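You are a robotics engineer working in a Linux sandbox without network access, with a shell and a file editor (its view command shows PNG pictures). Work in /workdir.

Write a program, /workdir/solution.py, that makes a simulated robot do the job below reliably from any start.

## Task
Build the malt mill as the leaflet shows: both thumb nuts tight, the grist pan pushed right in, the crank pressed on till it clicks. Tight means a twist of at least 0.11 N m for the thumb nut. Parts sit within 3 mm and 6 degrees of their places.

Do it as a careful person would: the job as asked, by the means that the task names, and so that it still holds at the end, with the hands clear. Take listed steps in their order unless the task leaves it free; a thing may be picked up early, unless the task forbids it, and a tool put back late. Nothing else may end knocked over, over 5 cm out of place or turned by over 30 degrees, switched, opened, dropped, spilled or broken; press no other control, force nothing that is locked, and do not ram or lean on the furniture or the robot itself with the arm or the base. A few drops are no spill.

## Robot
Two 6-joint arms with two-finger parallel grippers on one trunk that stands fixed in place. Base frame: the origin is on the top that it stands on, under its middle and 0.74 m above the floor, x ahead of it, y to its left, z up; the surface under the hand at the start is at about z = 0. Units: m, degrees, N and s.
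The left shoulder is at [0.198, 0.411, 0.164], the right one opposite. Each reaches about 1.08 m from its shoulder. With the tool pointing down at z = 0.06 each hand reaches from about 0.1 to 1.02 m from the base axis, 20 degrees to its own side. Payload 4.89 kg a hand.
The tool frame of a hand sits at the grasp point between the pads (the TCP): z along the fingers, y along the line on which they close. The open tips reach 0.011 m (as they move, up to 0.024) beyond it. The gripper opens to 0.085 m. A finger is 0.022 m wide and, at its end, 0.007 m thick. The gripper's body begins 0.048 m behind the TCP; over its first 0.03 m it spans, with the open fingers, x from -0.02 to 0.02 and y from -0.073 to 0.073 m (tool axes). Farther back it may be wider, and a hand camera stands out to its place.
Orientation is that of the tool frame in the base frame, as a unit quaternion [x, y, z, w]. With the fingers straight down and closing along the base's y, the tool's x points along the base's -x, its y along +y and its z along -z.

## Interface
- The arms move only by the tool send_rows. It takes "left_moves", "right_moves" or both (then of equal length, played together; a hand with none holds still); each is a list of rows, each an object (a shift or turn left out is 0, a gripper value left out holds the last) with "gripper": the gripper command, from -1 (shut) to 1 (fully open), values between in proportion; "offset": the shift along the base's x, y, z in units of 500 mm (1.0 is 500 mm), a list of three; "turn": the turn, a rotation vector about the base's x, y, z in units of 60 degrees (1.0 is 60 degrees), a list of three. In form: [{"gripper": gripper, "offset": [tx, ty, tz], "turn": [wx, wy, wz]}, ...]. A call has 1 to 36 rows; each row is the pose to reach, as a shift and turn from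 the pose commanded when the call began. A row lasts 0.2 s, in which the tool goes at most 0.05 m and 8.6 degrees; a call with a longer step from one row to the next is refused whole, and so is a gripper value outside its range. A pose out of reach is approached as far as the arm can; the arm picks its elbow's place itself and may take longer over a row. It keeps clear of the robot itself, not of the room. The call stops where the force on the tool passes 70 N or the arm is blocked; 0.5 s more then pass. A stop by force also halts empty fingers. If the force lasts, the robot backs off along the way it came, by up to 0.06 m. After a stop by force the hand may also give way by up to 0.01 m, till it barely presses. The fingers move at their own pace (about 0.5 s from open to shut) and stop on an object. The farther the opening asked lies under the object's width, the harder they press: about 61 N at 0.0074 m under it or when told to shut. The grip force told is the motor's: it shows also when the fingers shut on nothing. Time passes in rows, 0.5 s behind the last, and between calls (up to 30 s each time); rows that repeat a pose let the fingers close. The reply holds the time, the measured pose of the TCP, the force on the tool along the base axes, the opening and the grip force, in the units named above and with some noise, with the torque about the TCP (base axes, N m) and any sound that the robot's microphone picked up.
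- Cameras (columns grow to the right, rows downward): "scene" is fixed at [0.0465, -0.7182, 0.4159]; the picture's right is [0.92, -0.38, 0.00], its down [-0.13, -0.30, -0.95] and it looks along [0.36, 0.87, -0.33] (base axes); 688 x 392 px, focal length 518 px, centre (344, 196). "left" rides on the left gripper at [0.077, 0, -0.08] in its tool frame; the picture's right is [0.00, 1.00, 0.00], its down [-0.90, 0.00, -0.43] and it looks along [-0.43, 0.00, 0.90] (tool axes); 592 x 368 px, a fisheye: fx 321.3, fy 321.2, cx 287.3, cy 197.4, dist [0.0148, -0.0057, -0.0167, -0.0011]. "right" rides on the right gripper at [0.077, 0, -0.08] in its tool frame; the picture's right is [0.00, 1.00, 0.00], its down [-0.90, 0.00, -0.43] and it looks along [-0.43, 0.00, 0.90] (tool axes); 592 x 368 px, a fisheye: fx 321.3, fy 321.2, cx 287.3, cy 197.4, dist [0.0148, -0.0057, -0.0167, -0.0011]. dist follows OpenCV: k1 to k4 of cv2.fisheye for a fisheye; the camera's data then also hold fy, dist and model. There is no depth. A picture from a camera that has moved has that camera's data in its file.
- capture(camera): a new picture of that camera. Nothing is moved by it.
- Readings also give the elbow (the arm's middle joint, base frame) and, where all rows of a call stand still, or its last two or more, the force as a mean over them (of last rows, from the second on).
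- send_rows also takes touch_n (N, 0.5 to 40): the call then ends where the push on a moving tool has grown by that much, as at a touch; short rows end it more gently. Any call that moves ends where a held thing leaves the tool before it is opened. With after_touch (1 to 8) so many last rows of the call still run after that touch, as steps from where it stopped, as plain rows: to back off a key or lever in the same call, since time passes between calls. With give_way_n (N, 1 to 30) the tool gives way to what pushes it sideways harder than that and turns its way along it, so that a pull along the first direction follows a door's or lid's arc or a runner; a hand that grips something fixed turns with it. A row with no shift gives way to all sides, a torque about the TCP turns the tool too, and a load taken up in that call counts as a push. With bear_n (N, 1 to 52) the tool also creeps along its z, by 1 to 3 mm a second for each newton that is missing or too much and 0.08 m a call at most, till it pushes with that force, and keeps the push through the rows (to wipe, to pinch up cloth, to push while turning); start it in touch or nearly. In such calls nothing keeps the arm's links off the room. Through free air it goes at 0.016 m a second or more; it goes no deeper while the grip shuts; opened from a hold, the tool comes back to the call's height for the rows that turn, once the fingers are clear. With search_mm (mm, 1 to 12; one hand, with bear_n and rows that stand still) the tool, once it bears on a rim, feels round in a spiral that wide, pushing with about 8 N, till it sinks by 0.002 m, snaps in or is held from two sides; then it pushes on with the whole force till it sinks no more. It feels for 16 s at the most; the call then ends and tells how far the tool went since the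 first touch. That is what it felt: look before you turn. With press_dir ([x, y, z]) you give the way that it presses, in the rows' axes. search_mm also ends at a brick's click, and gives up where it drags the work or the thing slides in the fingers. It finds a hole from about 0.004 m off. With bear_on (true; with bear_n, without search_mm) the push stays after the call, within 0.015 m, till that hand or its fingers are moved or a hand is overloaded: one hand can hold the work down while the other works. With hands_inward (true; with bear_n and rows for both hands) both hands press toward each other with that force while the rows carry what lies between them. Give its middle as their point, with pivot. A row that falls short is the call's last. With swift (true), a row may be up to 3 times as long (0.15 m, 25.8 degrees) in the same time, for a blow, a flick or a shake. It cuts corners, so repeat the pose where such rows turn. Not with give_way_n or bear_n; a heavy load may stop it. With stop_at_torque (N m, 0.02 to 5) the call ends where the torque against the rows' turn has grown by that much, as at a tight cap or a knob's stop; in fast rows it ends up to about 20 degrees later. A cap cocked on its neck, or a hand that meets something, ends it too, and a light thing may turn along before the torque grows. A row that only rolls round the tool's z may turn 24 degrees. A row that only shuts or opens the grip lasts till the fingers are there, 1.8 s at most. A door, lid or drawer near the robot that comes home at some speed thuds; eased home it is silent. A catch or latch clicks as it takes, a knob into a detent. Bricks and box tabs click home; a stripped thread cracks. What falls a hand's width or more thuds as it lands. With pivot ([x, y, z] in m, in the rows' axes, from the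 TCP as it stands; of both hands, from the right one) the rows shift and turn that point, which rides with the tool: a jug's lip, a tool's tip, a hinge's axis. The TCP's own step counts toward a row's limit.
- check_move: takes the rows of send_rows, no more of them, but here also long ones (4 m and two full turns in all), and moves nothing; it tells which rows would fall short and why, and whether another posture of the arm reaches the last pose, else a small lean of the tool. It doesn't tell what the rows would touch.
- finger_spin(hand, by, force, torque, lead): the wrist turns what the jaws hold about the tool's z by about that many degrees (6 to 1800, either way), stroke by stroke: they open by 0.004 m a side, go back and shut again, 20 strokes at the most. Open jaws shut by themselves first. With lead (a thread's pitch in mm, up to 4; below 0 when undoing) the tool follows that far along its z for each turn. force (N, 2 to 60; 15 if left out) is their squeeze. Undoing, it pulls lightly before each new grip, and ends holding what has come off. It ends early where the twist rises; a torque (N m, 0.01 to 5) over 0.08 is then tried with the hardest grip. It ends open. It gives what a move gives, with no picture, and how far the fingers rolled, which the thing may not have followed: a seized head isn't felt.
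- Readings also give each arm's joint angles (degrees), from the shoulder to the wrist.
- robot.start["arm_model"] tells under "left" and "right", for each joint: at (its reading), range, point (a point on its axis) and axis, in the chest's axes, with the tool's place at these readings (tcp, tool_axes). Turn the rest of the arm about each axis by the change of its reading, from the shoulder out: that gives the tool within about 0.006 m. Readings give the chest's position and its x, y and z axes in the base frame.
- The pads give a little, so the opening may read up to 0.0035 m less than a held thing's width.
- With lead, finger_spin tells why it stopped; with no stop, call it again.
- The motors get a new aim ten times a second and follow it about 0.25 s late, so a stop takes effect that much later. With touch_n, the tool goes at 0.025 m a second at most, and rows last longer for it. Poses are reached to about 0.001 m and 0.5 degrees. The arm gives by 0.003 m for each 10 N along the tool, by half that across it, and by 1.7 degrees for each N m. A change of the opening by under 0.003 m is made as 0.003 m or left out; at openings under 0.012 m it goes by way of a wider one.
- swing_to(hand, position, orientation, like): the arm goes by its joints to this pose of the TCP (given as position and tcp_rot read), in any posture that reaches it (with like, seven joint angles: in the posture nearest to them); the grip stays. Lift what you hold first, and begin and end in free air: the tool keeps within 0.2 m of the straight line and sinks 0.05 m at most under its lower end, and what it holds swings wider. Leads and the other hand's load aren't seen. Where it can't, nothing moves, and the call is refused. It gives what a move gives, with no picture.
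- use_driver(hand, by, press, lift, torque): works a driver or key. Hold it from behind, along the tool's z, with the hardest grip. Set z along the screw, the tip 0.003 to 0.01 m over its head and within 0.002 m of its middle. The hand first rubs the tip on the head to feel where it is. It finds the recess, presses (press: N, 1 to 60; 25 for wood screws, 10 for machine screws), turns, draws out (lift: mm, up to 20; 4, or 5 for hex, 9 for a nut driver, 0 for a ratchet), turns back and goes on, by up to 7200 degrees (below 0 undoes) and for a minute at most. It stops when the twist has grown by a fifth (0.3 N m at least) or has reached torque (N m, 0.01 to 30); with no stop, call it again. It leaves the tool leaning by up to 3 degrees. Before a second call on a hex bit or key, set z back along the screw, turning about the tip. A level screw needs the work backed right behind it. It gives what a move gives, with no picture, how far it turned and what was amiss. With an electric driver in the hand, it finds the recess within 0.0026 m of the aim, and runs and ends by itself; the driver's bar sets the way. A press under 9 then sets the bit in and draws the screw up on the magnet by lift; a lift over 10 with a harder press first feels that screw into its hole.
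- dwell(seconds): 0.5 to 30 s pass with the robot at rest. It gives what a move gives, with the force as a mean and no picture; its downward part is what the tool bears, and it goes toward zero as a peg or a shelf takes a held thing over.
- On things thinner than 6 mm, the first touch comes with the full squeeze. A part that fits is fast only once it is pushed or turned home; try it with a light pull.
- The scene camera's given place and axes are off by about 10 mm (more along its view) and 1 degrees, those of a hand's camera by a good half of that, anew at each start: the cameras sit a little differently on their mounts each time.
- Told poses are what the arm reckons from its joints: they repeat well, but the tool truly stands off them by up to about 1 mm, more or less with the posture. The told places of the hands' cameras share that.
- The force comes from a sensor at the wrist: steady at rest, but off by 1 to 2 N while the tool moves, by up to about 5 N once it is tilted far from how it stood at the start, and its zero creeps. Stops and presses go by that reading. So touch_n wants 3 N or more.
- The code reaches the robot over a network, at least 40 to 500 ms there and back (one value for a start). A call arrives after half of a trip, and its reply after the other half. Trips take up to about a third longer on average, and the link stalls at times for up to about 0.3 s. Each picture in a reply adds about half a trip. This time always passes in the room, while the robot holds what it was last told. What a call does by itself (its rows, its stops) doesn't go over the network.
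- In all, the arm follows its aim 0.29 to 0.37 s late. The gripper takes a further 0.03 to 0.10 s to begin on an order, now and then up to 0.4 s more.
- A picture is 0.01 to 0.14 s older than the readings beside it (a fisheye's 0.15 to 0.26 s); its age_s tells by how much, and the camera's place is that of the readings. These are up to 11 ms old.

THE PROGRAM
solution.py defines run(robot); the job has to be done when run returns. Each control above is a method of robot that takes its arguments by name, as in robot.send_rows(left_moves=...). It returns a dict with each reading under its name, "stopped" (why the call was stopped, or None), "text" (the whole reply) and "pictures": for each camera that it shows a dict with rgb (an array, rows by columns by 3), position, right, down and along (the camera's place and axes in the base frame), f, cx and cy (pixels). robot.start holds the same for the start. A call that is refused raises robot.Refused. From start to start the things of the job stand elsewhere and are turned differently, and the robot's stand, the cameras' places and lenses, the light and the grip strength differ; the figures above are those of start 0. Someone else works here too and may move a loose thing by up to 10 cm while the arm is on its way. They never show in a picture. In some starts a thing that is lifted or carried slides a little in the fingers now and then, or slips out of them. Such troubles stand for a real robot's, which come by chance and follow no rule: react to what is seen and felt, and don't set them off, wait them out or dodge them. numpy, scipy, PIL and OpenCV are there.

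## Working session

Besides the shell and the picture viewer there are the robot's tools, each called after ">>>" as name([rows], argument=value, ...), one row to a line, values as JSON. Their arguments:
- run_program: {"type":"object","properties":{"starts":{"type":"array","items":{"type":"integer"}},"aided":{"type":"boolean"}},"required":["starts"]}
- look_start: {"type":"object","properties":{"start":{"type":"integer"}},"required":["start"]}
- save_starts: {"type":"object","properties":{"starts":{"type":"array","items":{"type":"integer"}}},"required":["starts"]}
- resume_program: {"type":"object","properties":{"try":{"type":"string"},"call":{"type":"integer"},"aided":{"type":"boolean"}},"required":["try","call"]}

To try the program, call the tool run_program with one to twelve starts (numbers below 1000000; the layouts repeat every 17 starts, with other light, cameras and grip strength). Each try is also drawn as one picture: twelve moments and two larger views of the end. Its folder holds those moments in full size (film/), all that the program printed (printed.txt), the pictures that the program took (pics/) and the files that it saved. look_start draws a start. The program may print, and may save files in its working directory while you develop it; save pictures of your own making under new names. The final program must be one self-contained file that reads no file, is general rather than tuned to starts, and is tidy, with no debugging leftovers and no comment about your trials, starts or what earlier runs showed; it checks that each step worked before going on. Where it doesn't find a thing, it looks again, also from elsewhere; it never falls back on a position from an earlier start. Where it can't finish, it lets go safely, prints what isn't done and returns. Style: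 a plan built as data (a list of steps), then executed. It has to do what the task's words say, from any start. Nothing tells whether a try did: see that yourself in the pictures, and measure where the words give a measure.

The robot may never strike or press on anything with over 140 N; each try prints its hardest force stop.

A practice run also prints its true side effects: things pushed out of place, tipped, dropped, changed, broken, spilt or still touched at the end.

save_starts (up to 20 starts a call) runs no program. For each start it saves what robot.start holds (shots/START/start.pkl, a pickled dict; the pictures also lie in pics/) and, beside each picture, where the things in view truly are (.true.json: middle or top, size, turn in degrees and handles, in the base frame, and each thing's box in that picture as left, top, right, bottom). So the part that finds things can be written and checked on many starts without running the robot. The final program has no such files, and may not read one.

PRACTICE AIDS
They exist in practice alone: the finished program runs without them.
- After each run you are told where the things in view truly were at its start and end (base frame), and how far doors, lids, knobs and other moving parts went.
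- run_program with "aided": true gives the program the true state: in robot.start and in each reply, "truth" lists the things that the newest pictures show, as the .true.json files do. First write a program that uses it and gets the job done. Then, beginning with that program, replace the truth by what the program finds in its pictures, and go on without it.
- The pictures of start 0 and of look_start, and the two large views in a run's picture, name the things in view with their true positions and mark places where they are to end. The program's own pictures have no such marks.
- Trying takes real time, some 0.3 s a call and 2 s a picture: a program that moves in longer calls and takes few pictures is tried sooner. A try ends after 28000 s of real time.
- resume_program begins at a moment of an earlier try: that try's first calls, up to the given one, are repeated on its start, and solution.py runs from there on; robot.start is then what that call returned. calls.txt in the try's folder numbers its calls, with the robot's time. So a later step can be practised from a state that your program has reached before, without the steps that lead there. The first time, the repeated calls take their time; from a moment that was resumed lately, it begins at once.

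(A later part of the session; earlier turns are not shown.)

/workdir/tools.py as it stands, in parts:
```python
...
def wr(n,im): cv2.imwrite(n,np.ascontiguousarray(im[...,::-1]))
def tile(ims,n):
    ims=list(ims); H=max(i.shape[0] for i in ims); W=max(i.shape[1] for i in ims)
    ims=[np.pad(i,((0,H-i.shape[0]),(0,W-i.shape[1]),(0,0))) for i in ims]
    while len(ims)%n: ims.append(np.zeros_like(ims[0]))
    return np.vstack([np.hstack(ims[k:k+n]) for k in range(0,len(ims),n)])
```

```bash
cd /workdir; mkdir -p src; cat > src/a_head.py <<'E'
"""Builds the malt mill as its leaflet shows.

The parts are found by fitting edge models to the pictures of the hand cameras, which calibrate
themselves on the mill frame. Every part is looked at before it is taken, measured in the fingers,
put in by feel and looked at again in its place. Lengths are in metres, those of the part models
in millimetres, angles in degrees; a pose is a 4 x 4 matrix in the base frame.
"""
import itertools
from dataclasses import dataclass, field

import cv2
import numpy as np
from scipy.spatial import ConvexHull
from scipy.spatial.transform import Rotation

MM = 1e-3
HANDS = ("left", "right")
X, Y, Z = np.eye(3)


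# ---------------------------------------------------------------- poses

def unit(v):
    v = np.asarray(v, float)
    return v / (np.linalg.norm(v, axis=-1, keepdims=True) + 1e-12)


def shift(*xyz):
    pose = np.eye(4)
    pose[:3, 3] = xyz[0] if len(xyz) == 1 else xyz
    return pose


def turn(axis, degrees):
    pose = np.eye(4)
    pose[:3, :3] = Rotation.from_rotvec(np.radians(degrees) * np.asarray(axis, float)).as_matrix()
    return pose


def inv(pose):
    back = np.eye(4)
    back[:3, :3] = pose[:3, :3].T
    back[:3, 3] = -pose[:3, 3] @ pose[:3, :3]
    return back


def apply(pose, points):
    return np.asarray(points, float) @ pose[:3, :3].T + pose[:3, 3]


def nudge(pose, twist):
    """The pose shifted by twist[:3] and turned about its own origin by twist[3:6] (radians)."""
    moved = pose.copy()
    moved[:3, :3] = Rotation.from_rotvec(twist[3:6]).as_matrix() @ pose[:3, :3]
    moved[:3, 3] += twist[:3]
    return moved


def between(a, b):
    """The twist that nudges pose a into pose b."""
    return np.r_[b[:3, 3] - a[:3, 3], Rotation.from_matrix(b[:3, :3] @ a[:3, :3].T).as_rotvec()]


def apart(a, b):
    twist = between(a, b)
    return np.linalg.norm(twist[:3]), np.degrees(np.linalg.norm(twist[3:]))


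def heading(v):
    return np.degrees(np.arctan2(v[1], v[0]))


def wrap(degrees):
    return (degrees + 180) % 360 - 180


DOWN = turn(Y, 180)
E
cat > src/b_shape.py <<'E'


# ---------------------------------------------------------------- edge models

def box(x, y, z):
    return np.array(list(itertools.product(x, y, z)), float)


def prism(axis, outline, ends):
    """An outline in the two other coordinates, drawn out along an axis (0, 1 or 2)."""
    return np.vstack([np.insert(np.asarray(outline, float), axis, end, 1) for end in ends])


def circle(axis, at, radius, centre=(0, 0), sides=24):
    angle = (np.arange(sides) + 0.5) * 2 * np.pi / sides
    return prism(axis, np.c_[np.cos(angle), np.sin(angle)] * radius + centre, [at])


def lathe(axis, profile, centre=(0, 0), sides=24):
    """A round convex piece from (place along the axis, radius) pairs."""
    return np.vstack([circle(axis, at, radius, centre, sides) for at, radius in profile])


def mirrored(pieces, *axes):
    for axis in axes:
        pieces = pieces + [piece * np.where(np.arange(3) == axis, -1, 1) for piece in pieces]
    return pieces


class Shape:
    """A union of convex pieces with points along the edges that a camera can see on it.

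    Marks are closed outlines drawn on a face, each with that face's normal."""

    def __init__(self, pieces, marks=(), step=2.0):
        self.corners = np.vstack(list(pieces) + [outline for outline, _ in marks]) * MM
        planes, edges, first = [], [], 0
        for piece in pieces:
            hull = ConvexHull(piece * MM)
            normals = hull.equations[:, :3]
            planes.append(hull.equations[np.unique(hull.equations.round(6), axis=0, return_index=True)[1]])
            for face, others in enumerate(hull.neighbors):
                for k, other in enumerate(others):
                    bend = normals[face] @ normals[other]
                    if other > face and bend < 0.9999:
                        a, b = np.delete(hull.simplices[face], k) + first
                        edges.append((a, b, normals[face], normals[other], bend > 0.85, False))
            first += len(piece)
        for outline, normal in marks:
            edges += [(first + k, first + (k + 1) % len(outline), normal, normal, False, True)
                      for k in range(len(outline))]
            first += len(outline)
        self.planes = np.vstack(planes)
        self.starts = np.cumsum([0] + [len(p) for p in planes[:-1]])
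        self.middle = (self.corners.min(0) + self.corners.max(0)) / 2
        self.radius = np.linalg.norm(self.corners - self.middle, axis=1).max()

        a, b, normal_a, normal_b, smooth, drawn = (np.array(column) for column in zip(*edges))
        length = np.linalg.norm(self.corners[b] - self.corners[a], axis=1) / MM
        count = np.maximum(1, (length / step).round().astype(int))
        edge = np.repeat(np.arange(len(a)), count)
        share = np.concatenate([(np.arange(n) + 0.5) / n for n in count])[:, None]
        points = self.corners[a[edge]] * (1 - share) + self.corners[b[edge]] * share
        along = unit(self.corners[b] - self.corners[a])[edge]
        angle = (np.arange(24) + 0.5) * np.pi / 12
        ring = (normal_a[edge][:, None] * np.cos(angle)[:, None]
                + np.cross(along, normal_a[edge])[:, None] * np.sin(angle)[:, None])
        filled = (self.depth((points[:, None] + 0.1 * MM * ring).reshape(-1, 3)) > 0).reshape(-1, 24).sum(1)
        real = drawn[edge] | np.where(smooth[edge], filled <= 12, (abs(filled - 12) > 1) & (filled < 23))
        edge = edge[real]
        self.points, self.along = points[real], along[real]
        self.ends, self.share = (a[edge], b[edge]), share[real]
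        self.normals, self.smooth = (normal_a[edge], normal_b[edge]), smooth[edge]
        self.weight = np.minimum(1, (length / count / step)[edge])

    def depth(self, points):
        """How deep the points lie in the shape; below zero outside it."""
        height = points @ self.planes[:, :3].T + self.planes[:, 3]
        return -np.maximum.reduceat(height, self.starts, 1).min(1)

    def hides(self, points, eye, margin):
        """Which of the points the shape, grown by the margin, hides from the eye."""
        near = points @ self.planes[:, :3].T + self.planes[:, 3] - margin
        far = eye @ self.planes[:, :3].T + self.planes[:, 3] - margin
        cut = near / (near - far + 1e-15)
        enter = np.maximum.reduceat(np.where(near >= far, cut, 0), self.starts, 1)
        leave = np.minimum.reduceat(np.where(near < far, cut, 1), self.starts, 1)
        return (np.maximum(enter, 0) < np.minimum(leave, 1)).any(1)

    def seen_from(self, eye):
        a, b = (np.einsum("ij,ij->i", eye - self.points, normal) > 0 for normal in self.normals)
        index = np.flatnonzero(np.where(self.smooth, a != b, a | b))
        return index[~self.hides(self.points[index], eye, -0.03 * MM)]


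@dataclass(eq=False)
class Body:
    """A shape at a pose and a scale."""
    shape: Shape
    pose: np.ndarray
    scale: float = 1.0

    def at(self, pose):
        return Body(self.shape, pose, self.scale)

    def local(self, points):
        return apply(inv(self.pose), points) / self.scale

    def world(self, points):
        return apply(self.pose, np.asarray(points, float) * self.scale)

    @property
    def middle(self):
        return self.world(self.shape.middle)

    @property
    def radius(self):
        return self.shape.radius * self.scale

    def hides(self, points, eye, margin):
        sight = unit(points - eye)
        off = np.linalg.norm(np.cross(self.middle - eye, sight), axis=1)
        hidden = off < self.radius + margin
        if hidden.any():
            hidden[hidden] = self.shape.hides(self.local(points[hidden]), self.local(eye), margin)
        return hidden
E
cat > src/d_vision.py <<'E'


# ---------------------------------------------------------------- seeing

class View:
    """A picture of a hand camera. Its mount holds the camera's calibration, shared by all its views."""

    def __init__(self, picture, mount, tool=None, gap=0.085):
        self.image = cv2.GaussianBlur(np.asarray(picture["rgb"], np.float32), (0, 0), 0.6)
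        self.told = shift(picture["position"])
        axes = np.c_[picture["right"], picture["down"], picture["along"]]
        self.told[:3, :3] = Rotation.from_matrix(axes).as_matrix()
        self.focal = np.array([picture["f"], picture.get("fy", picture["f"])])
        self.centre = np.array([picture["cx"], picture["cy"]])
        self.dist = picture.get("dist", np.zeros(4))
        self.mount, self.tool, self.gap = mount, tool, gap
        self.blockers = []

    @property
    def pose(self):
        return self.told @ self.mount.error

    def project(self, points):
        p = apply(inv(self.pose), points)
        r = np.hypot(p[..., 0], p[..., 1]) + 1e-12
        angle = np.arctan2(r, p[..., 2])
        square, k = np.minimum(angle * angle, 1.7), self.dist
        bent = angle * (1 + square * (k[0] + square * (k[1] + square * (k[2] + square * k[3]))))
        return p[..., :2] * (bent / r)[..., None] * self.focal * self.mount.zoom + self.centre

    def shows(self, pixels, border=4):
        height, width = self.image.shape[:2]
        u, v = pixels[..., 0], pixels[..., 1]
        return ((u > border) & (u < width - 1 - border) & (v > border) & (v < height - 1 - border)
                & (np.hypot(u - self.centre[0], v - self.centre[1]) < 1.02 * self.focal[0]))

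    def colours(self, pixels):
        pixels = pixels.astype(np.float32)
        return cv2.remap(self.image, pixels[..., 0], pixels[..., 1], cv2.INTER_CUBIC,
                         borderMode=cv2.BORDER_REPLICATE)


@dataclass
class Mount:
    """How a hand camera truly sits against its told place."""
    error: np.ndarray = field(default_factory=lambda: np.eye(4))
    zoom: float = 1.0


class Edges:
    """The edges that a body should show in a view, with the contrast found across each of them."""
    STEP = 0.5

    def __init__(self, body, view, reach, others=()):
        eye = view.pose[:3, 3]
        index = body.shape.seen_from(body.local(eye))
        points = body.world(body.shape.points[index])
        keep = view.shows(view.project(points))
        for other, margin in itertools.chain(view.blockers, ((other, 0.2 * MM) for other in others)):
            keep[keep] = ~other.hides(points[keep], eye, margin)
        index, points = index[keep], points[keep]
        pixels = view.project(points)
        slope = np.stack([view.project(points + 1e-5 * axis) - pixels for axis in (X, Y, Z)], 2) / 1e-5
        along = np.einsum("ijk,ik->ij", slope, body.shape.along[index] @ body.pose[:3, :3].T)
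        density = np.linalg.norm(slope, axis=(1, 2)) / np.sqrt(2)
        self.weight = body.shape.weight[index] * np.minimum(1, np.linalg.norm(along, axis=1) / density)
        along = unit(along)
        across = along[:, ::-1] * [1, -1]
        self.index, self.points, self.pixels, self.across = index, points, pixels, across
        self.pull = np.einsum("ij,ijk->ik", across, slope)
        self.offsets = np.arange(-np.ceil(reach) - 1, np.ceil(reach) + 1.01, self.STEP)
        self.contrast = np.zeros((len(index), len(self.offsets)))
        if len(index):
            wide = np.arange(-np.ceil(reach) - 1.5, np.ceil(reach) + 1.51, self.STEP)
            line = pixels[:, None] + across[:, None] * wide[:, None]
            a, b, c = (view.colours(line + side * along[:, None]) for side in (-1.0, 0.0, 1.0))
            mean = (a + b + c) / 3
            rise = np.linalg.norm(mean[:, 2:] - mean[:, :-2], axis=2)
            askew = np.linalg.norm(a - c, axis=2)[:, 1:-1] / 2
            level = np.linalg.norm(mean[:, 1:-1], axis=2) + 60
            self.rise = rise
            self.contrast = np.maximum(0, rise - askew) / level

    def nearest(self, reach):
        """For each point, how far across it the likeliest edge lies (pixels) and how clear that is."""
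        if not len(self.index):
            return np.zeros(0), np.zeros(0)
        rise, offsets = self.rise, self.offsets[1:-1]
        peak = (rise[:, 1:-1] >= rise[:, :-2]) & (rise[:, 1:-1] > rise[:, 2:]) & (abs(offsets) <= reach + 0.3)
        clear = peak * saturate(self.contrast[:, 1:-1])
        best = (clear * np.exp(-(offsets / reach) ** 2)).argmax(1)
        row = np.arange(len(best))
        a, b, c = (rise[row, best + k] for k in range(3))
        fine = np.clip(0.5 * (a - c) / np.minimum(a - 2 * b + c, -1e-6), -0.5, 0.5)
        return offsets[best] + fine * self.STEP, clear[row, best]

    def motion(self, origin):
        """Pixels across each edge for a unit of shift, of turn about the origin and of growth."""
        lever = self.points - origin
        return np.c_[self.pull, np.cross(lever, self.pull), np.einsum("ij,ij->i", lever, self.pull)]


def saturate(contrast):
    return contrast ** 2 / (contrast ** 2 + 0.04 ** 2)


def trust(offset, clear, reach):
    return clear / (1 + (offset / (0.4 * reach)) ** 2) ** 2
E
cat > fitshape.py <<'E'
# offline: joint fit of shape parameters, poses and mounts
import sys
exec(open('src/a_head.py').read()); exec(open('src/b_shape.py').read()); exec(open('src/d_vision.py').read())
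from tools import wr,tile
import pickle
def overlay(view,bodies,z=3,pad=12,reach=1.5,raw=False):
    E=[Edges(b,view,2,[o for o in bodies if o is not b]) for b in bodies]
    px=np.vstack([e.pixels for e in E])
    if not len(px): return np.zeros((10,10,3),np.uint8)
    lo=np.maximum(px.min(0)-pad,0).astype(int); hi=(px.max(0)+pad).astype(int)
    im=view.image[lo[1]:hi[1],lo[0]:hi[0]]
    if z>20: z=z/max(im.shape[:2])
    im=cv2.resize(im,None,fx=z,fy=z,interpolation=cv2.INTER_CUBIC); im=(255*(np.clip(im,0,255)/255)**.75).astype(np.uint8)
    if raw: return im
    for e in E:
        o,c=e.nearest(reach)
        for p,oo,cc in zip(e.pixels,o,c):
            q=((p-lo+.5)*z-.5)*16
            cv2.circle(im,(int(q[0]),int(q[1])),14,(0,255,0) if cc>.3 and abs(oo)<.7 else (0,80,255),-1,cv2.LINE_AA,4)
    return im
def joint(make,par,free,items,mounts=(),reaches=(5,4,3,3,2,2,1.5,1.5),step=2.0,dofs=(0,1,2,5),zoom=False,wpar=0.3):
    """items: list of dict(pose,scale,views)"""
    for reach in reaches:
        pc,mk=make(par); sh=Shape(pc,mk,step)
        dV=[]
        for k in free:
            p2=dict(par);p2[k]+=0.01; pc2,mk2=make(p2)
            dV.append((np.vstack(list(pc2)+[o for o,_ in mk2])*MM-sh.corners)/0.01)
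        n=len(free)+7*len(items)+7*len(mounts); H=np.zeros((n,n));g=np.zeros(n);rs=[];ws=[]
        for i,it in enumerate(items):
            b=Body(sh,it['pose'],it['scale'])
            for v in it['views']:
                e=Edges(b,v,reach,it.get('others',()))
                if not len(e.index): continue
                o,c=e.nearest(reach); w=trust(o,c,reach)*e.weight
                J=np.zeros((len(o),n)); ia,ib=sh.ends[0][e.index],sh.ends[1][e.index]; s=sh.share[e.index]
                for k,d in enumerate(dV):
                    J[:,k]=np.einsum('ij,ij->i',(d[ia]*(1-s)+d[ib]*s)@b.pose[:3,:3].T*b.scale,e.pull)
                m=e.motion(b.pose[:3,3]); k0=len(free)+7*i
                for d in it.get('dofs',dofs): J[:,k0+d]=m[:,d]
                for j,mo in enumerate(mounts):
                    if v.mount is mo:
                        m=e.motion(v.pose[:3,3]);R=v.pose[:3,:3];k0=len(free)+7*len(items)+7*j
                        J[:,k0:k0+3]=-m[:,:3]@R;J[:,k0+3:k0+6]=-m[:,3:6]@R
                        if zoom:J[:,k0+6]=np.einsum('ij,ij->i',e.pixels-v.centre,e.across)
                H+=J.T@(J*w[:,None]);g+=J.T@(w*o);rs.append(o);ws.append(w)
        H+=np.diag([wpar]*len(free)+([1e3]*3+[10]*3+[10])*(len(items)+len(mounts)))
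        x=np.linalg.solve(H,g)
        for k,f in enumerate(free):par[f]+=x[k]
        for i,it in enumerate(items):
            t=x[len(free)+7*i:][:7];it['pose']=nudge(it['pose'],t);it['scale']*=1+t[6]
        for j,mo in enumerate(mounts):
            t=x[len(free)+7*len(items)+7*j:][:7];mo.error=mo.error@nudge(np.eye(4),t);mo.zoom*=1+t[6]
        r=np.concatenate(rs);w=np.concatenate(ws)
    sd=np.sqrt(np.diag(np.linalg.inv(H)))
    print('rms %.3f support %.2f'%(np.sqrt((w*r*r).sum()/w.sum()),w.mean()),{k:(round(float(par[k]),2) if sd[i]<1 else '%.1f?'%par[k]) for i,k in enumerate(free)})
    pc,mk=make(par);return Shape(pc,mk,step)
def show(T): 
    return (T[:3,3]*1000).round(2).tolist(),Rotation.from_matrix(T[:3,:3]).as_euler('xyz',degrees=True).round(2).tolist()
E
cat > f1.py <<'E'
exec(open('fitshape.py').read())
L=pickle.load(open('runs/003_start4/log.pkl','rb'))
M={'left':Mount(),'right':Mount()}
V=[View(l['pic'],M[l['cam']]) for l in L]
def frame(p):
    g=type('P',(),p)
    pc=[box((-g.bx,g.bx),(-g.by,g.by),(0,g.bz)), box((-g.sx,g.sx),(g.sy0,g.sy1),(g.bz,g.sz))]
    side=[box((g.ci,g.co),(-g.cy,g.cy),(g.bz,g.pf)),box((g.ci,g.pi),(-g.cy,g.cy),(g.pf,g.wz)),box((g.po,g.co),(-g.cy,g.cy),(g.pf,g.wz)),
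          box((g.pi,g.po),(-g.p0,g.p0),(g.pf,g.mz)),lathe(2,[(g.mz,g.sr),(g.st-1,g.sr),(g.st,g.sr-.7)],(g.sc,0),16)]
    side+=mirrored([box((g.pi,g.po),(g.p1,g.cy),(g.pf,g.ez))],1)
    rail=[box((-g.ci,g.ci),(g.r0,g.r2),(g.rb,g.rf)),box((-g.ci,g.ci),(g.r1,g.r2),(g.rf,g.rt))]
    return pc+mirrored(side,0)+mirrored(rail,1),[]
par=dict(bx=77.5,by=73,bz=12,sx=45,sy0=52,sy1=58,sz=40,ci=46.5,co=67,cy=49,pf=76,pi=48.5,po=65,wz=85,p0=4.5,p1=24.5,mz=85,ez=86,sr=3,st=127,sc=57,r0=28,r1=36,r2=41.5,rb=68,rf=78,rt=86)
it=dict(pose=shift(.356,.003,-.01)@turn(Z,-88),scale=1.02,views=V[:11])
joint(frame,par,[],[it],[M['right']],reaches=(14,10,8,6,5,4,3),step=3)
sh=joint(frame,par,[k for k in par if k not in('bz',)],[it],[M['right']],step=3)
print(show(it['pose']),show(M['right'].error))
wr('v/a.png',tile([overlay(V[i],[Body(sh,it['pose'],it['scale'])],780) for i in(0,7,8,10)],2))
pickle.dump((par,it['pose'],M['right'].error),open('f1.pkl','wb'))
E
time python3 f1.py
```

```text
rms 0.689 support 0.29 {}
rms 0.274 support 0.39 {'bx': 77.73, 'by': 72.82, 'sx': 46.5, 'sy0': 54.69, 'sy1': 54.68, 'sz': 31.47, 'ci': 46.9, 'co': 67.96, 'cy': 48.47, 'pf': 74.27, 'pi': 49.33, 'po': 65.51, 'wz': 81.46, 'p0': 5.08, 'p1': 25.13, 'mz': 84.49, 'ez': 84.56, 'sr': 2.76, 'st': 123.57, 'sc': 57.41, 'r0': 30.29, 'r1': 37.15, 'r2': 42.84, 'rb': 65.95, 'rf': 77.29, 'rt': 83.75}
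([355.18, 2.8, -5.35], [0.0, 0.0, -87.68]) ([2.82, -1.2, -2.15], [-0.62, -0.13, 0.35])
real	0m4.179s
user	0m6.723s
sys	0m0.746s
```

View /workdir/v/a.png

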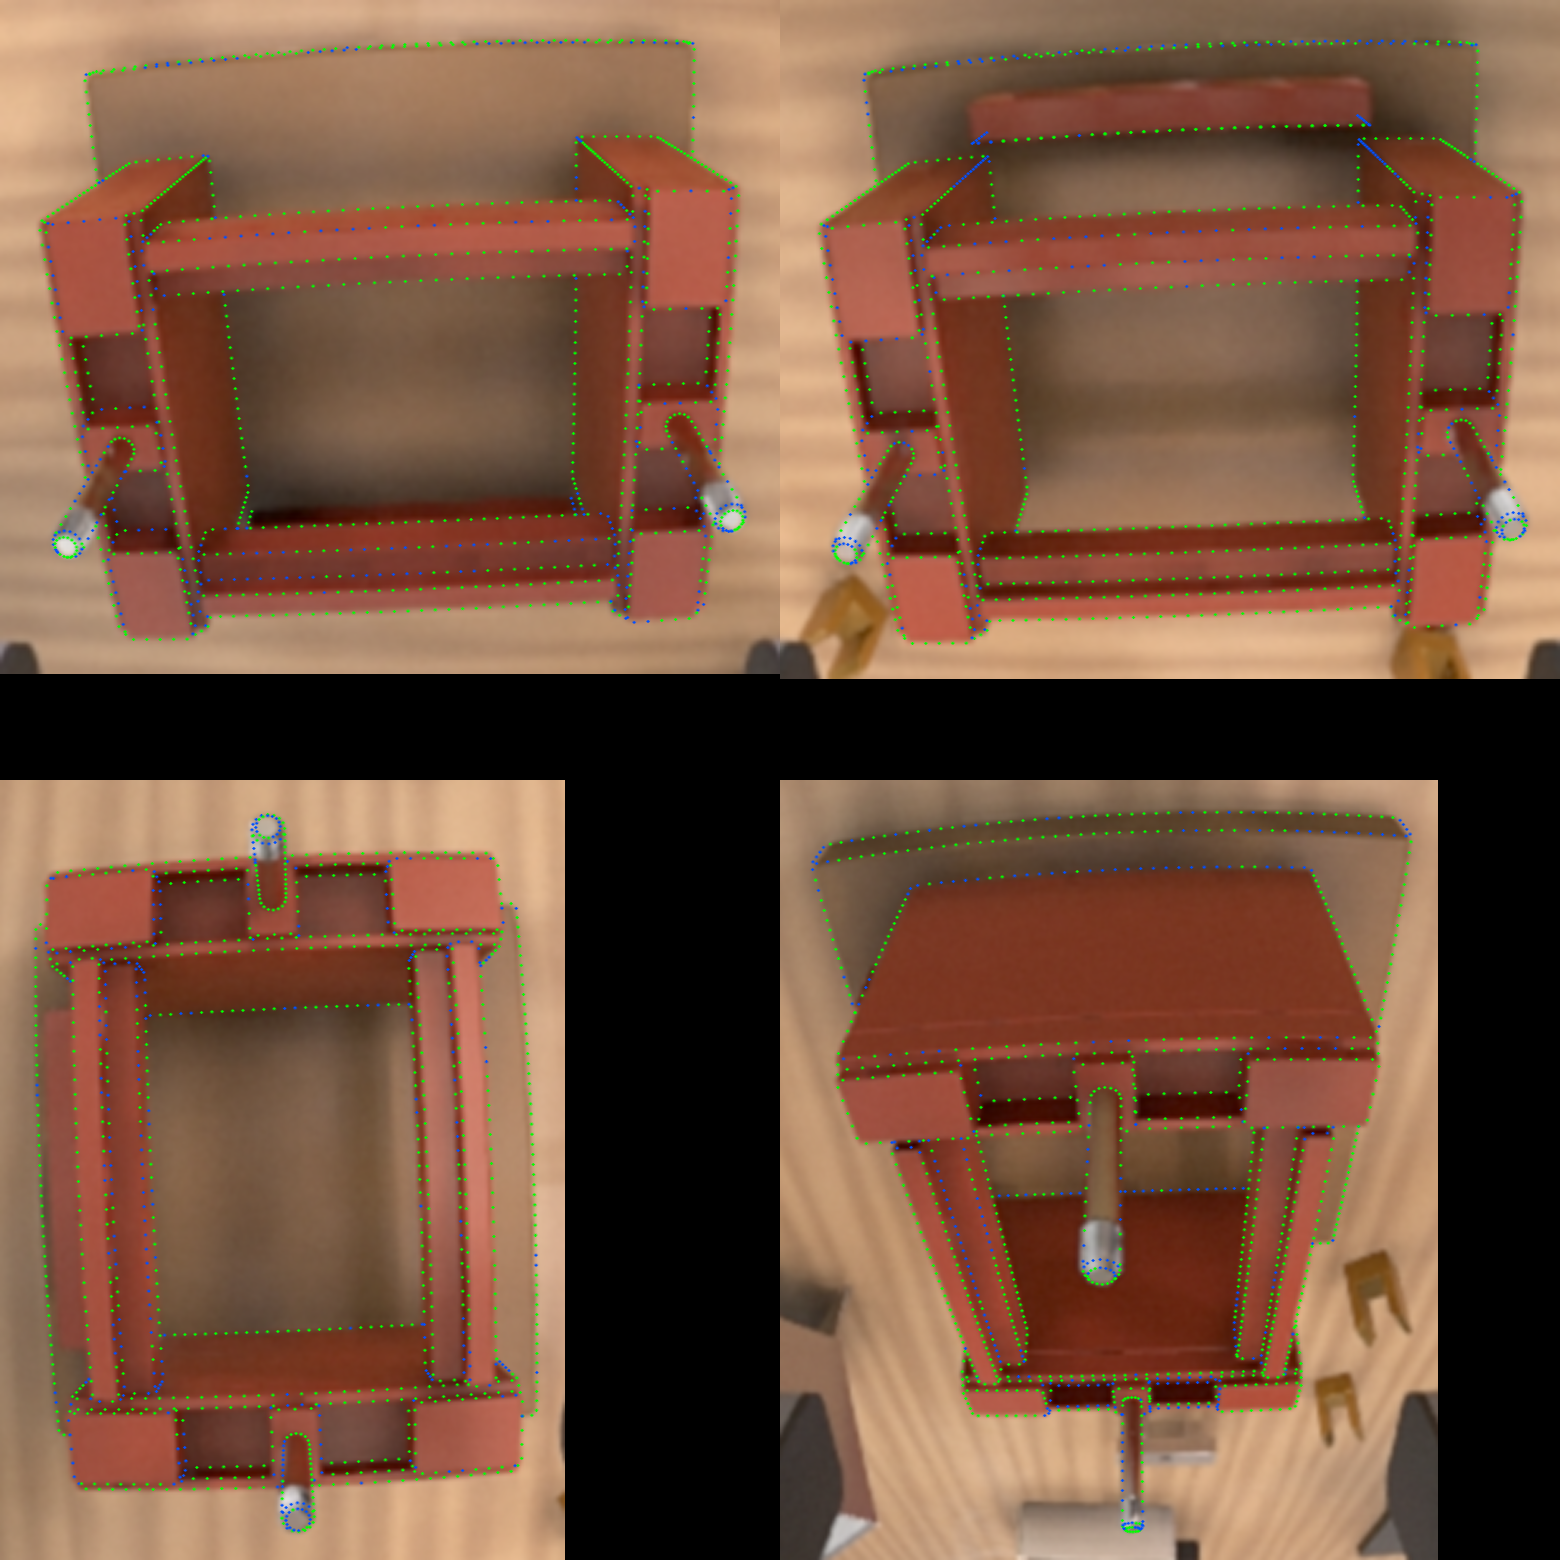

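```bash
cd /workdir; cat > shapes_par.py <<'E'
def P(p): return type('P',(),p)
def frame(p):
    g=P(p)
    pc=[box((-g.bx,g.bx),(-g.by,g.by),(0,g.bz)), box((-g.sx,g.sx),(g.sy0,g.sy1),(g.bz,g.sz))]
    side=[box((g.ci,g.co),(-g.cy,g.cy),(g.bz,g.pf)),box((g.ci,g.pi),(-g.cy,g.cy),(g.pf,g.wz)),box((g.po,g.co),(-g.cy,g.cy),(g.pf,g.wz2)),
          box((g.pi,g.po),(-g.p0,g.p0),(g.pf,g.mz)),lathe(2,[(g.mz,g.sr),(g.st-g.sh,g.sr),(g.st,g.sr2)],(g.sc,0),16)]
    side+=mirrored([box((g.pi,g.po),(g.p1,g.cy),(g.pf,g.ez))],1)
    rail=[box((-g.ci,g.ci),(g.r0,g.r2),(g.rb,g.rf)),box((-g.ci,g.ci),(g.r1,g.r2),(g.rf,g.rt))]
    return pc+mirrored(side,0)+mirrored(rail,1),[]
def bearing(p):
    g=P(p)
    return [box((-g.x,g.x),(-g.y,g.y),(0,g.f))]+mirrored([prism(0,[(g.s,g.f),(g.y,g.f),(g.y,g.h),(g.c,g.h),(g.s,g.ch)],(-g.x,g.x))],1),[]
def bar(p):
    g=P(p)
    return [box((-g.x,g.x),(-g.y,g.y),(g.b,g.h))]+mirrored([box((-g.lx,g.lx),(g.l0,g.l1),(0,g.b))],1),[(circle(2,g.h,g.r,sides=12),Z)]
def nut(p):
    g=P(p)
    return [lathe(2,[(0,g.r),(g.h,g.r)])],[(circle(2,g.h,g.hr,sides=12),Z)]
def roller(p):
    g=P(p)
    return [lathe(0,[(-g.d,g.r),(g.d,g.r)]),lathe(0,[(-g.c,g.cr),(g.c,g.cr)],sides=16),lathe(0,[(-g.e0,g.sr),(g.e1,g.sr)],sides=16)],[]
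def crank(p):
    g=P(p)
    return [lathe(0,[(0,g.r),(g.h,g.r)]),box((g.a0,g.a1),(-g.w,g.w),(-g.al,0)),lathe(0,[(g.a1,g.g0),(g.a1+g.gc,g.gr),(g.e-g.gc2,g.gr),(g.e,g.g1)],(0,-g.L))],[(circle(0,0,g.hr,sides=12),-X)]
def hopper(p):
    g=P(p)
    side=[prism(0,[(-g.b,g.z1),(g.b,g.z1),(g.y,g.h),(-g.y,g.h)],(g.xi,g.x))]
    ends=[prism(0,[(g.t,g.z2),(g.t+g.th,g.z2),(g.y,g.h),(g.y-g.th,g.h)],(-g.xi,g.xi)),box((-g.kx,g.kx),(g.k0,g.k1),(0,g.kz))]
    return mirrored(side,0)+mirrored(ends,1),[]
def pan(p):
    g=P(p)
    pc=[box((-g.x,g.x),(-g.y,g.y),(0,g.f)),box((-g.kx,g.kx),(-g.ke,-g.y),(g.k0,g.k1))]
    return pc+mirrored([box((g.xi,g.x),(-g.y+g.c,g.y-g.c),(g.f,g.h))],0)+mirrored([box((-g.x+g.c,g.x-g.c),(g.yi,g.y),(g.f,g.h))],1),[]
E
cat > f2.py <<'E'
exec(open('fitshape.py').read());exec(open('shapes_par.py').read())
L=pickle.load(open('runs/003_start4/log.pkl','rb'))
M={'left':Mount(),'right':Mount()}
V=[View(l['pic'],M[l['cam']]) for l in L]
par,pose,M['right'].error=pickle.load(open('f1.pkl','rb'))
for k in 'bz sz pf wz mz ez st rb rf rt'.split():par[k]+=4.4
par.update(sy1=61,wz2=par['wz'],sh=1.5,sr2=2.2)
it=dict(pose=pose@shift(0,0,-.0045),scale=1.02,views=V[:11])
sh=joint(frame,par,[k for k in par if k not in('bz',)],[it],[M['right']],step=3,zoom=True)
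print(show(it['pose']),show(M['right'].error),M['right'].zoom)
FR=Body(sh,it['pose'],1.02); out={'frame':par}
ims=[]
def do(name,make,par,pose,vs,fixed=(),mounts=(),dofs=(0,1,5),first=(14,10,8,6,5,4,3),showv=(0,1)):
    it=dict(pose=pose,scale=1.02,views=[V[i] for i in vs],dofs=dofs)
    joint(make,par,[],[it],mounts,reaches=first,step=1.5)
    sh=joint(make,par,[k for k in par if k not in fixed],[it],mounts,step=1.5,reaches=(6,5,4,4,3,3,2,2,2,1.5))
    print(name,show(it['pose'])); out[name]=par
    for i in showv: ims.append(overlay(V[vs[i]],[Body(sh,it['pose'],1.02)],390))
z0=it['pose'][2,3]
do('nut',nut,dict(r=10.5,h=16.5,hr=3),shift(.321,-.15,z0),[15,16,0,1,2,7],dofs=(0,1),showv=(0,))
do('drive',roller,dict(d=44,r=14.5,c=47,cr=7,e0=67,e1=93,sr=4),shift(.414,-.233,.011)@turn(Z,-91),[17,18,19],dofs=(0,1,2,5))
do('idle',roller,dict(d=44,r=14.5,c=47,cr=7,e0=67,e1=67,sr=4),shift(.484,-.234,.011)@turn(Z,-91),[17,18,19],dofs=(0,1,2,5),showv=(1,),fixed=('e0',))
do('crank',crank,dict(r=10.5,h=21,a0=15,a1=21,w=7,al=76,g0=7,gc=4,gr=10,e=73,gc2=4,g1=7,L=66,hr=4.2),shift(.276,-.33,.001)@turn(Z,-106)@shift(-.037,-.0335,0)@turn(X,90),[11,12,13,14],dofs=(0,1,2,5),showv=(0,1,2,3))
# left camera
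it=dict(pose=shift(.531,.145,z0)@turn(Z,-125),scale=1.02,views=V[32:37],dofs=(0,1,5))
hp=dict(b=34,z1=33,y=64,h=102,xi=42.5,x=44.5,t=6,z2=33,th=2.5,kx=44,k0=33,k1=35,kz=33)
do('hopper',hopper,hp,it['pose'],[32,33,34,35,36],mounts=[M['left']],fixed=('h',),showv=(0,1,3,4))
print(show(M['left'].error))
do('pan',pan,dict(x=43.5,y=53.5,f=2,kx=8,ke=75,k0=14,k1=30,xi=41,yi=51,c=4,h=41),shift(.368,.436,z0)@turn(Z,-94)@shift(0,.011,0),[29,30,31],fixed=('c',))
do('bar',bar,dict(x=8,y=27,b=12,h=20,lx=8,l0=10.5,l1=19.5,r=3.6),shift(.333,.266,z0)@turn(Z,-91),[25,26,27,28],showv=(1,3))
do('bearing',bearing,dict(x=8,y=9.7,f=13,s=5,h=33,c=7.5,ch=28),shift(.246,.218,z0)@turn(Z,114),[20,21,22,23,24],showv=(0,1,2,3))
wr('v/a.png',tile(ims,5))
pickle.dump((out,M['left'].error,M['right'].error),open('f2.pkl','wb'))
E
time python3 f2.py
```

```text
rms 0.269 support 0.40 {'bx': 77.52, 'by': 72.61, 'sx': 46.29, 'sy0': 54.82, 'sy1': 64.04, 'sz': 35.93, 'ci': 46.93, 'co': 67.99, 'cy': 48.5, 'pf': 77.97, 'pi': 49.41, 'po': 65.59, 'wz': 85.05, 'p0': 5.08, 'p1': 25.16, 'mz': 88.22, 'ez': 88.28, 'sr': 2.8, 'st': 127.41, 'sc': 57.51, 'r0': 30.33, 'r1': 37.19, 'r2': 42.87, 'rb': 69.65, 'rf': 81.07, 'rt': 87.51, 'wz2': 85.3, 'sh': 1.39, 'sr2': 1.97}
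([355.19, 2.79, -9.17], [0.0, 0.0, -87.64]) ([2.76, -1.26, -3.5], [-0.63, -0.12, 0.31]) 1.0054652598508507
rms 0.500 support 0.48 {}
rms 0.264 support 0.44 {'r': 10.3, 'h': 14.74, 'hr': 2.78}
nut ([320.64, -151.54, -9.17], [0.0, 0.0, 0.0])
rms 0.630 support 0.30 {}
rms 0.332 support 0.24 {'d': 43.84, 'r': 14.62, 'c': 47.99, 'cr': 6.37, 'e0': 67.33, 'e1': 93.06, 'sr': 3.94}
drive ([414.12, -233.01, 10.83], [0.0, 0.0, -91.08])
rms 0.427 support 0.40 {}
rms 0.278 support 0.32 {'d': 43.98, 'r': 14.57, 'c': 48.3, 'cr': 6.22, 'e1': 66.72, 'sr': 4.28}
idle ([483.67, -234.26, 10.31], [0.0, 0.0, -90.92])
rms 0.679 support 0.28 {}
rms 0.313 support 0.31 {'r': 10.74, 'h': 20.36, 'a0': 14.73, 'a1': 19.85, 'w': 6.35, 'al': 74.11, 'g0': 7.23, 'gc': 4.09, 'gr': 10.3, 'e': 73.11, 'gc2': 4.22, 'g1': 7.66, 'L': 66.52, 'hr': '0.2?'}
crank ([253.66, -284.92, 0.67], [90.0, 0.0, -106.11])
rms 0.723 support 0.28 {}
rms 0.231 support 0.45 {'b': 35.66, 'z1': 29.02, 'y': 64.27, 'xi': 42.03, 'x': 44.84, 't': 7.99, 'z2': 31.6, 'th': 3.69, 'kx': 41.93, 'k0': 35.65, 'k1': 35.65, 'kz': 32.58}
hopper ([530.69, 144.97, -9.17], [0.0, 0.0, -124.76])
([-2.27, 0.44, -3.41], [0.66, 0.37, -0.02])
rms 0.502 support 0.40 {}
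rms 0.299 support 0.32 {'x': 43.33, 'y': 53.26, 'f': 4.62, 'kx': 6.9, 'ke': 74.99, 'k0': 14.87, 'k1': 33.36, 'xi': 41.11, 'yi': 50.91, 'h': 41.37}
pan ([379.68, 434.79, -9.17], [0.0, 0.0, -93.35])
rms 0.496 support 0.47 {}
rms 0.231 support 0.48 {'x': 7.82, 'y': 27.12, 'b': 10.87, 'h': 20.44, 'lx': 7.75, 'l0': 10.67, 'l1': 20.0, 'r': 3.66}
bar ([333.33, 265.82, -9.17], [0.0, 0.0, -90.4])
rms 0.593 support 0.29 {}
rms 0.302 support 0.27 {'x': 7.65, 'y': 9.66, 'f': 12.18, 's': 5.38, 'h': 33.72, 'c': 7.57, 'ch': 29.39}
bearing ([245.93, 217.39, -9.17], [0.0, 0.0, 114.14])
real	0m7.890s
user	0m14.028s
sys	0m0.958s
```

View /workdir/v/a.png

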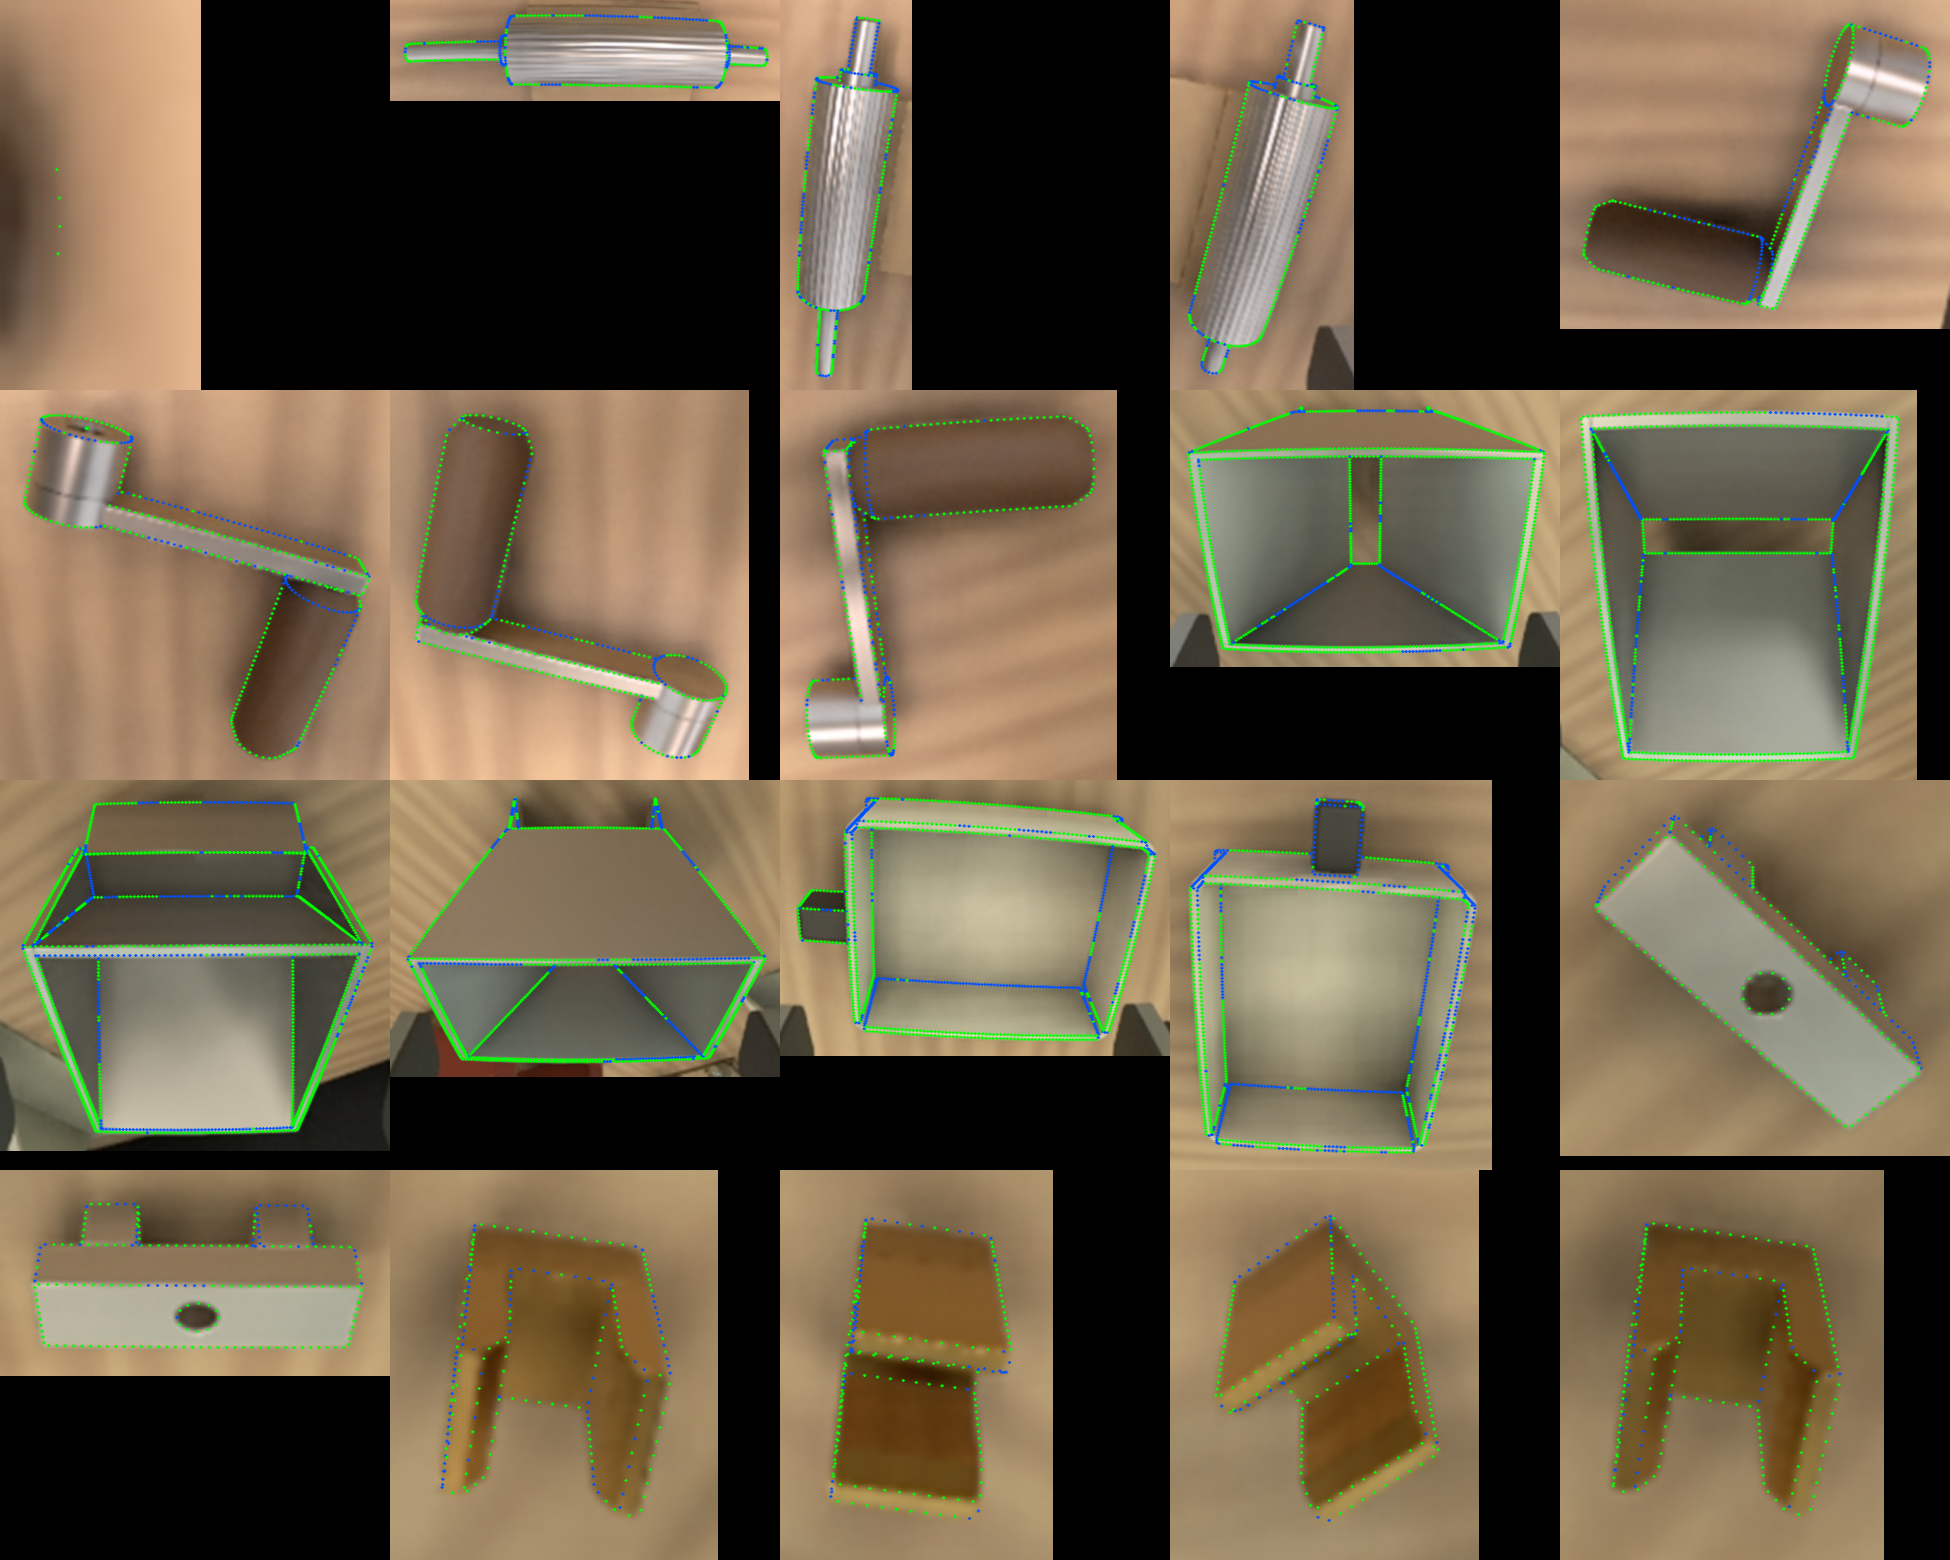

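```bash
cd /workdir
python3 - <<'E'
from tools import *
for i in range(17):
    th={}
    for c in ['scene','right','left']:
        for t in json.load(open(f'shots/{i}/pics/000_{c}.true.json'))['things']:
            th[(t['name'],tuple(t['centre']))]=t
    o=[]
    for t in th.values():
        c=np.array(t['centre'][:2])
        for n,b in(('L',(.06,.42)),('R',(.06,-.42)),('M',(0,0))):
            d=np.linalg.norm(c-b)
            if d<(.2 if n!='M' else .15) or t['name']=='mill frame' and d<.3:o.append(f"{t['name'].split()[-1]}{c.tolist()}{n}{d:.3f}")
    print(i,*o)
ims=[cv2.imread(f'shots/{i}/pics/000_scene.png')[...,::-1] for i in (7,8,11,13,14,9)]
wr('v/a.png',tile(ims,2))
E
```

```text
0 frame[0.294, 0.238]L0.296 bearing[0.131, 0.58]L0.175 bearing[0.224, 0.389]L0.167
1 bar[0.047, 0.263]L0.158 nut[0.126, -0.236]R0.195
2
3 frame[0.175, -0.01]M0.175
4
5 frame[0.223, 0.113]M0.250 bearing[0.081, 0.047]M0.094 bearing[0.151, 0.371]L0.103 bar[0.197, 0.38]L0.143
6 frame[0.274, -0.03]M0.276 bearing[0.099, -0.011]M0.100 bearing[0.091, 0.107]M0.140 crank[0.213, -0.302]R0.193
7 frame[0.093, -0.141]R0.281 frame[0.093, -0.141]M0.169 nut[0.153, -0.291]R0.159 nut[0.042, -0.288]R0.133
8 bar[0.063, -0.109]M0.126 bar[0.064, 0.085]M0.106 nut[0.187, -0.353]R0.144
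9 bearing[0.07, 0.049]M0.085 nut[0.163, -0.346]R0.127 nut[0.151, -0.301]R0.150 crank[0.165, -0.503]R0.134
10 frame[0.205, 0.108]M0.232 bearing[0.041, 0.107]M0.115 bearing[0.192, 0.289]L0.186 bearing[0.077, 0.295]L0.126 bar[0.215, 0.445]L0.157
11 bar[0.209, 0.307]L0.187
12 bar[0.179, 0.343]L0.142 nut[0.098, -0.057]M0.113 crank[0.248, -0.368]R0.195
13 frame[0.292, 0.01]M0.292 crank[0.248, -0.416]R0.188
14 bearing[0.032, 0.124]M0.128 bar[0.007, 0.313]L0.119 bar[0.098, 0.269]L0.156 pan[0.1, 0.571]L0.156 crank[0.079, -0.105]M0.131
15 bearing[0.224, 0.368]L0.172 bar[0.252, 0.464]L0.197 crank[0.198, -0.309]R0.177
16 nut[0.162, -0.309]R0.151 crank[0.236, -0.474]R0.184
```

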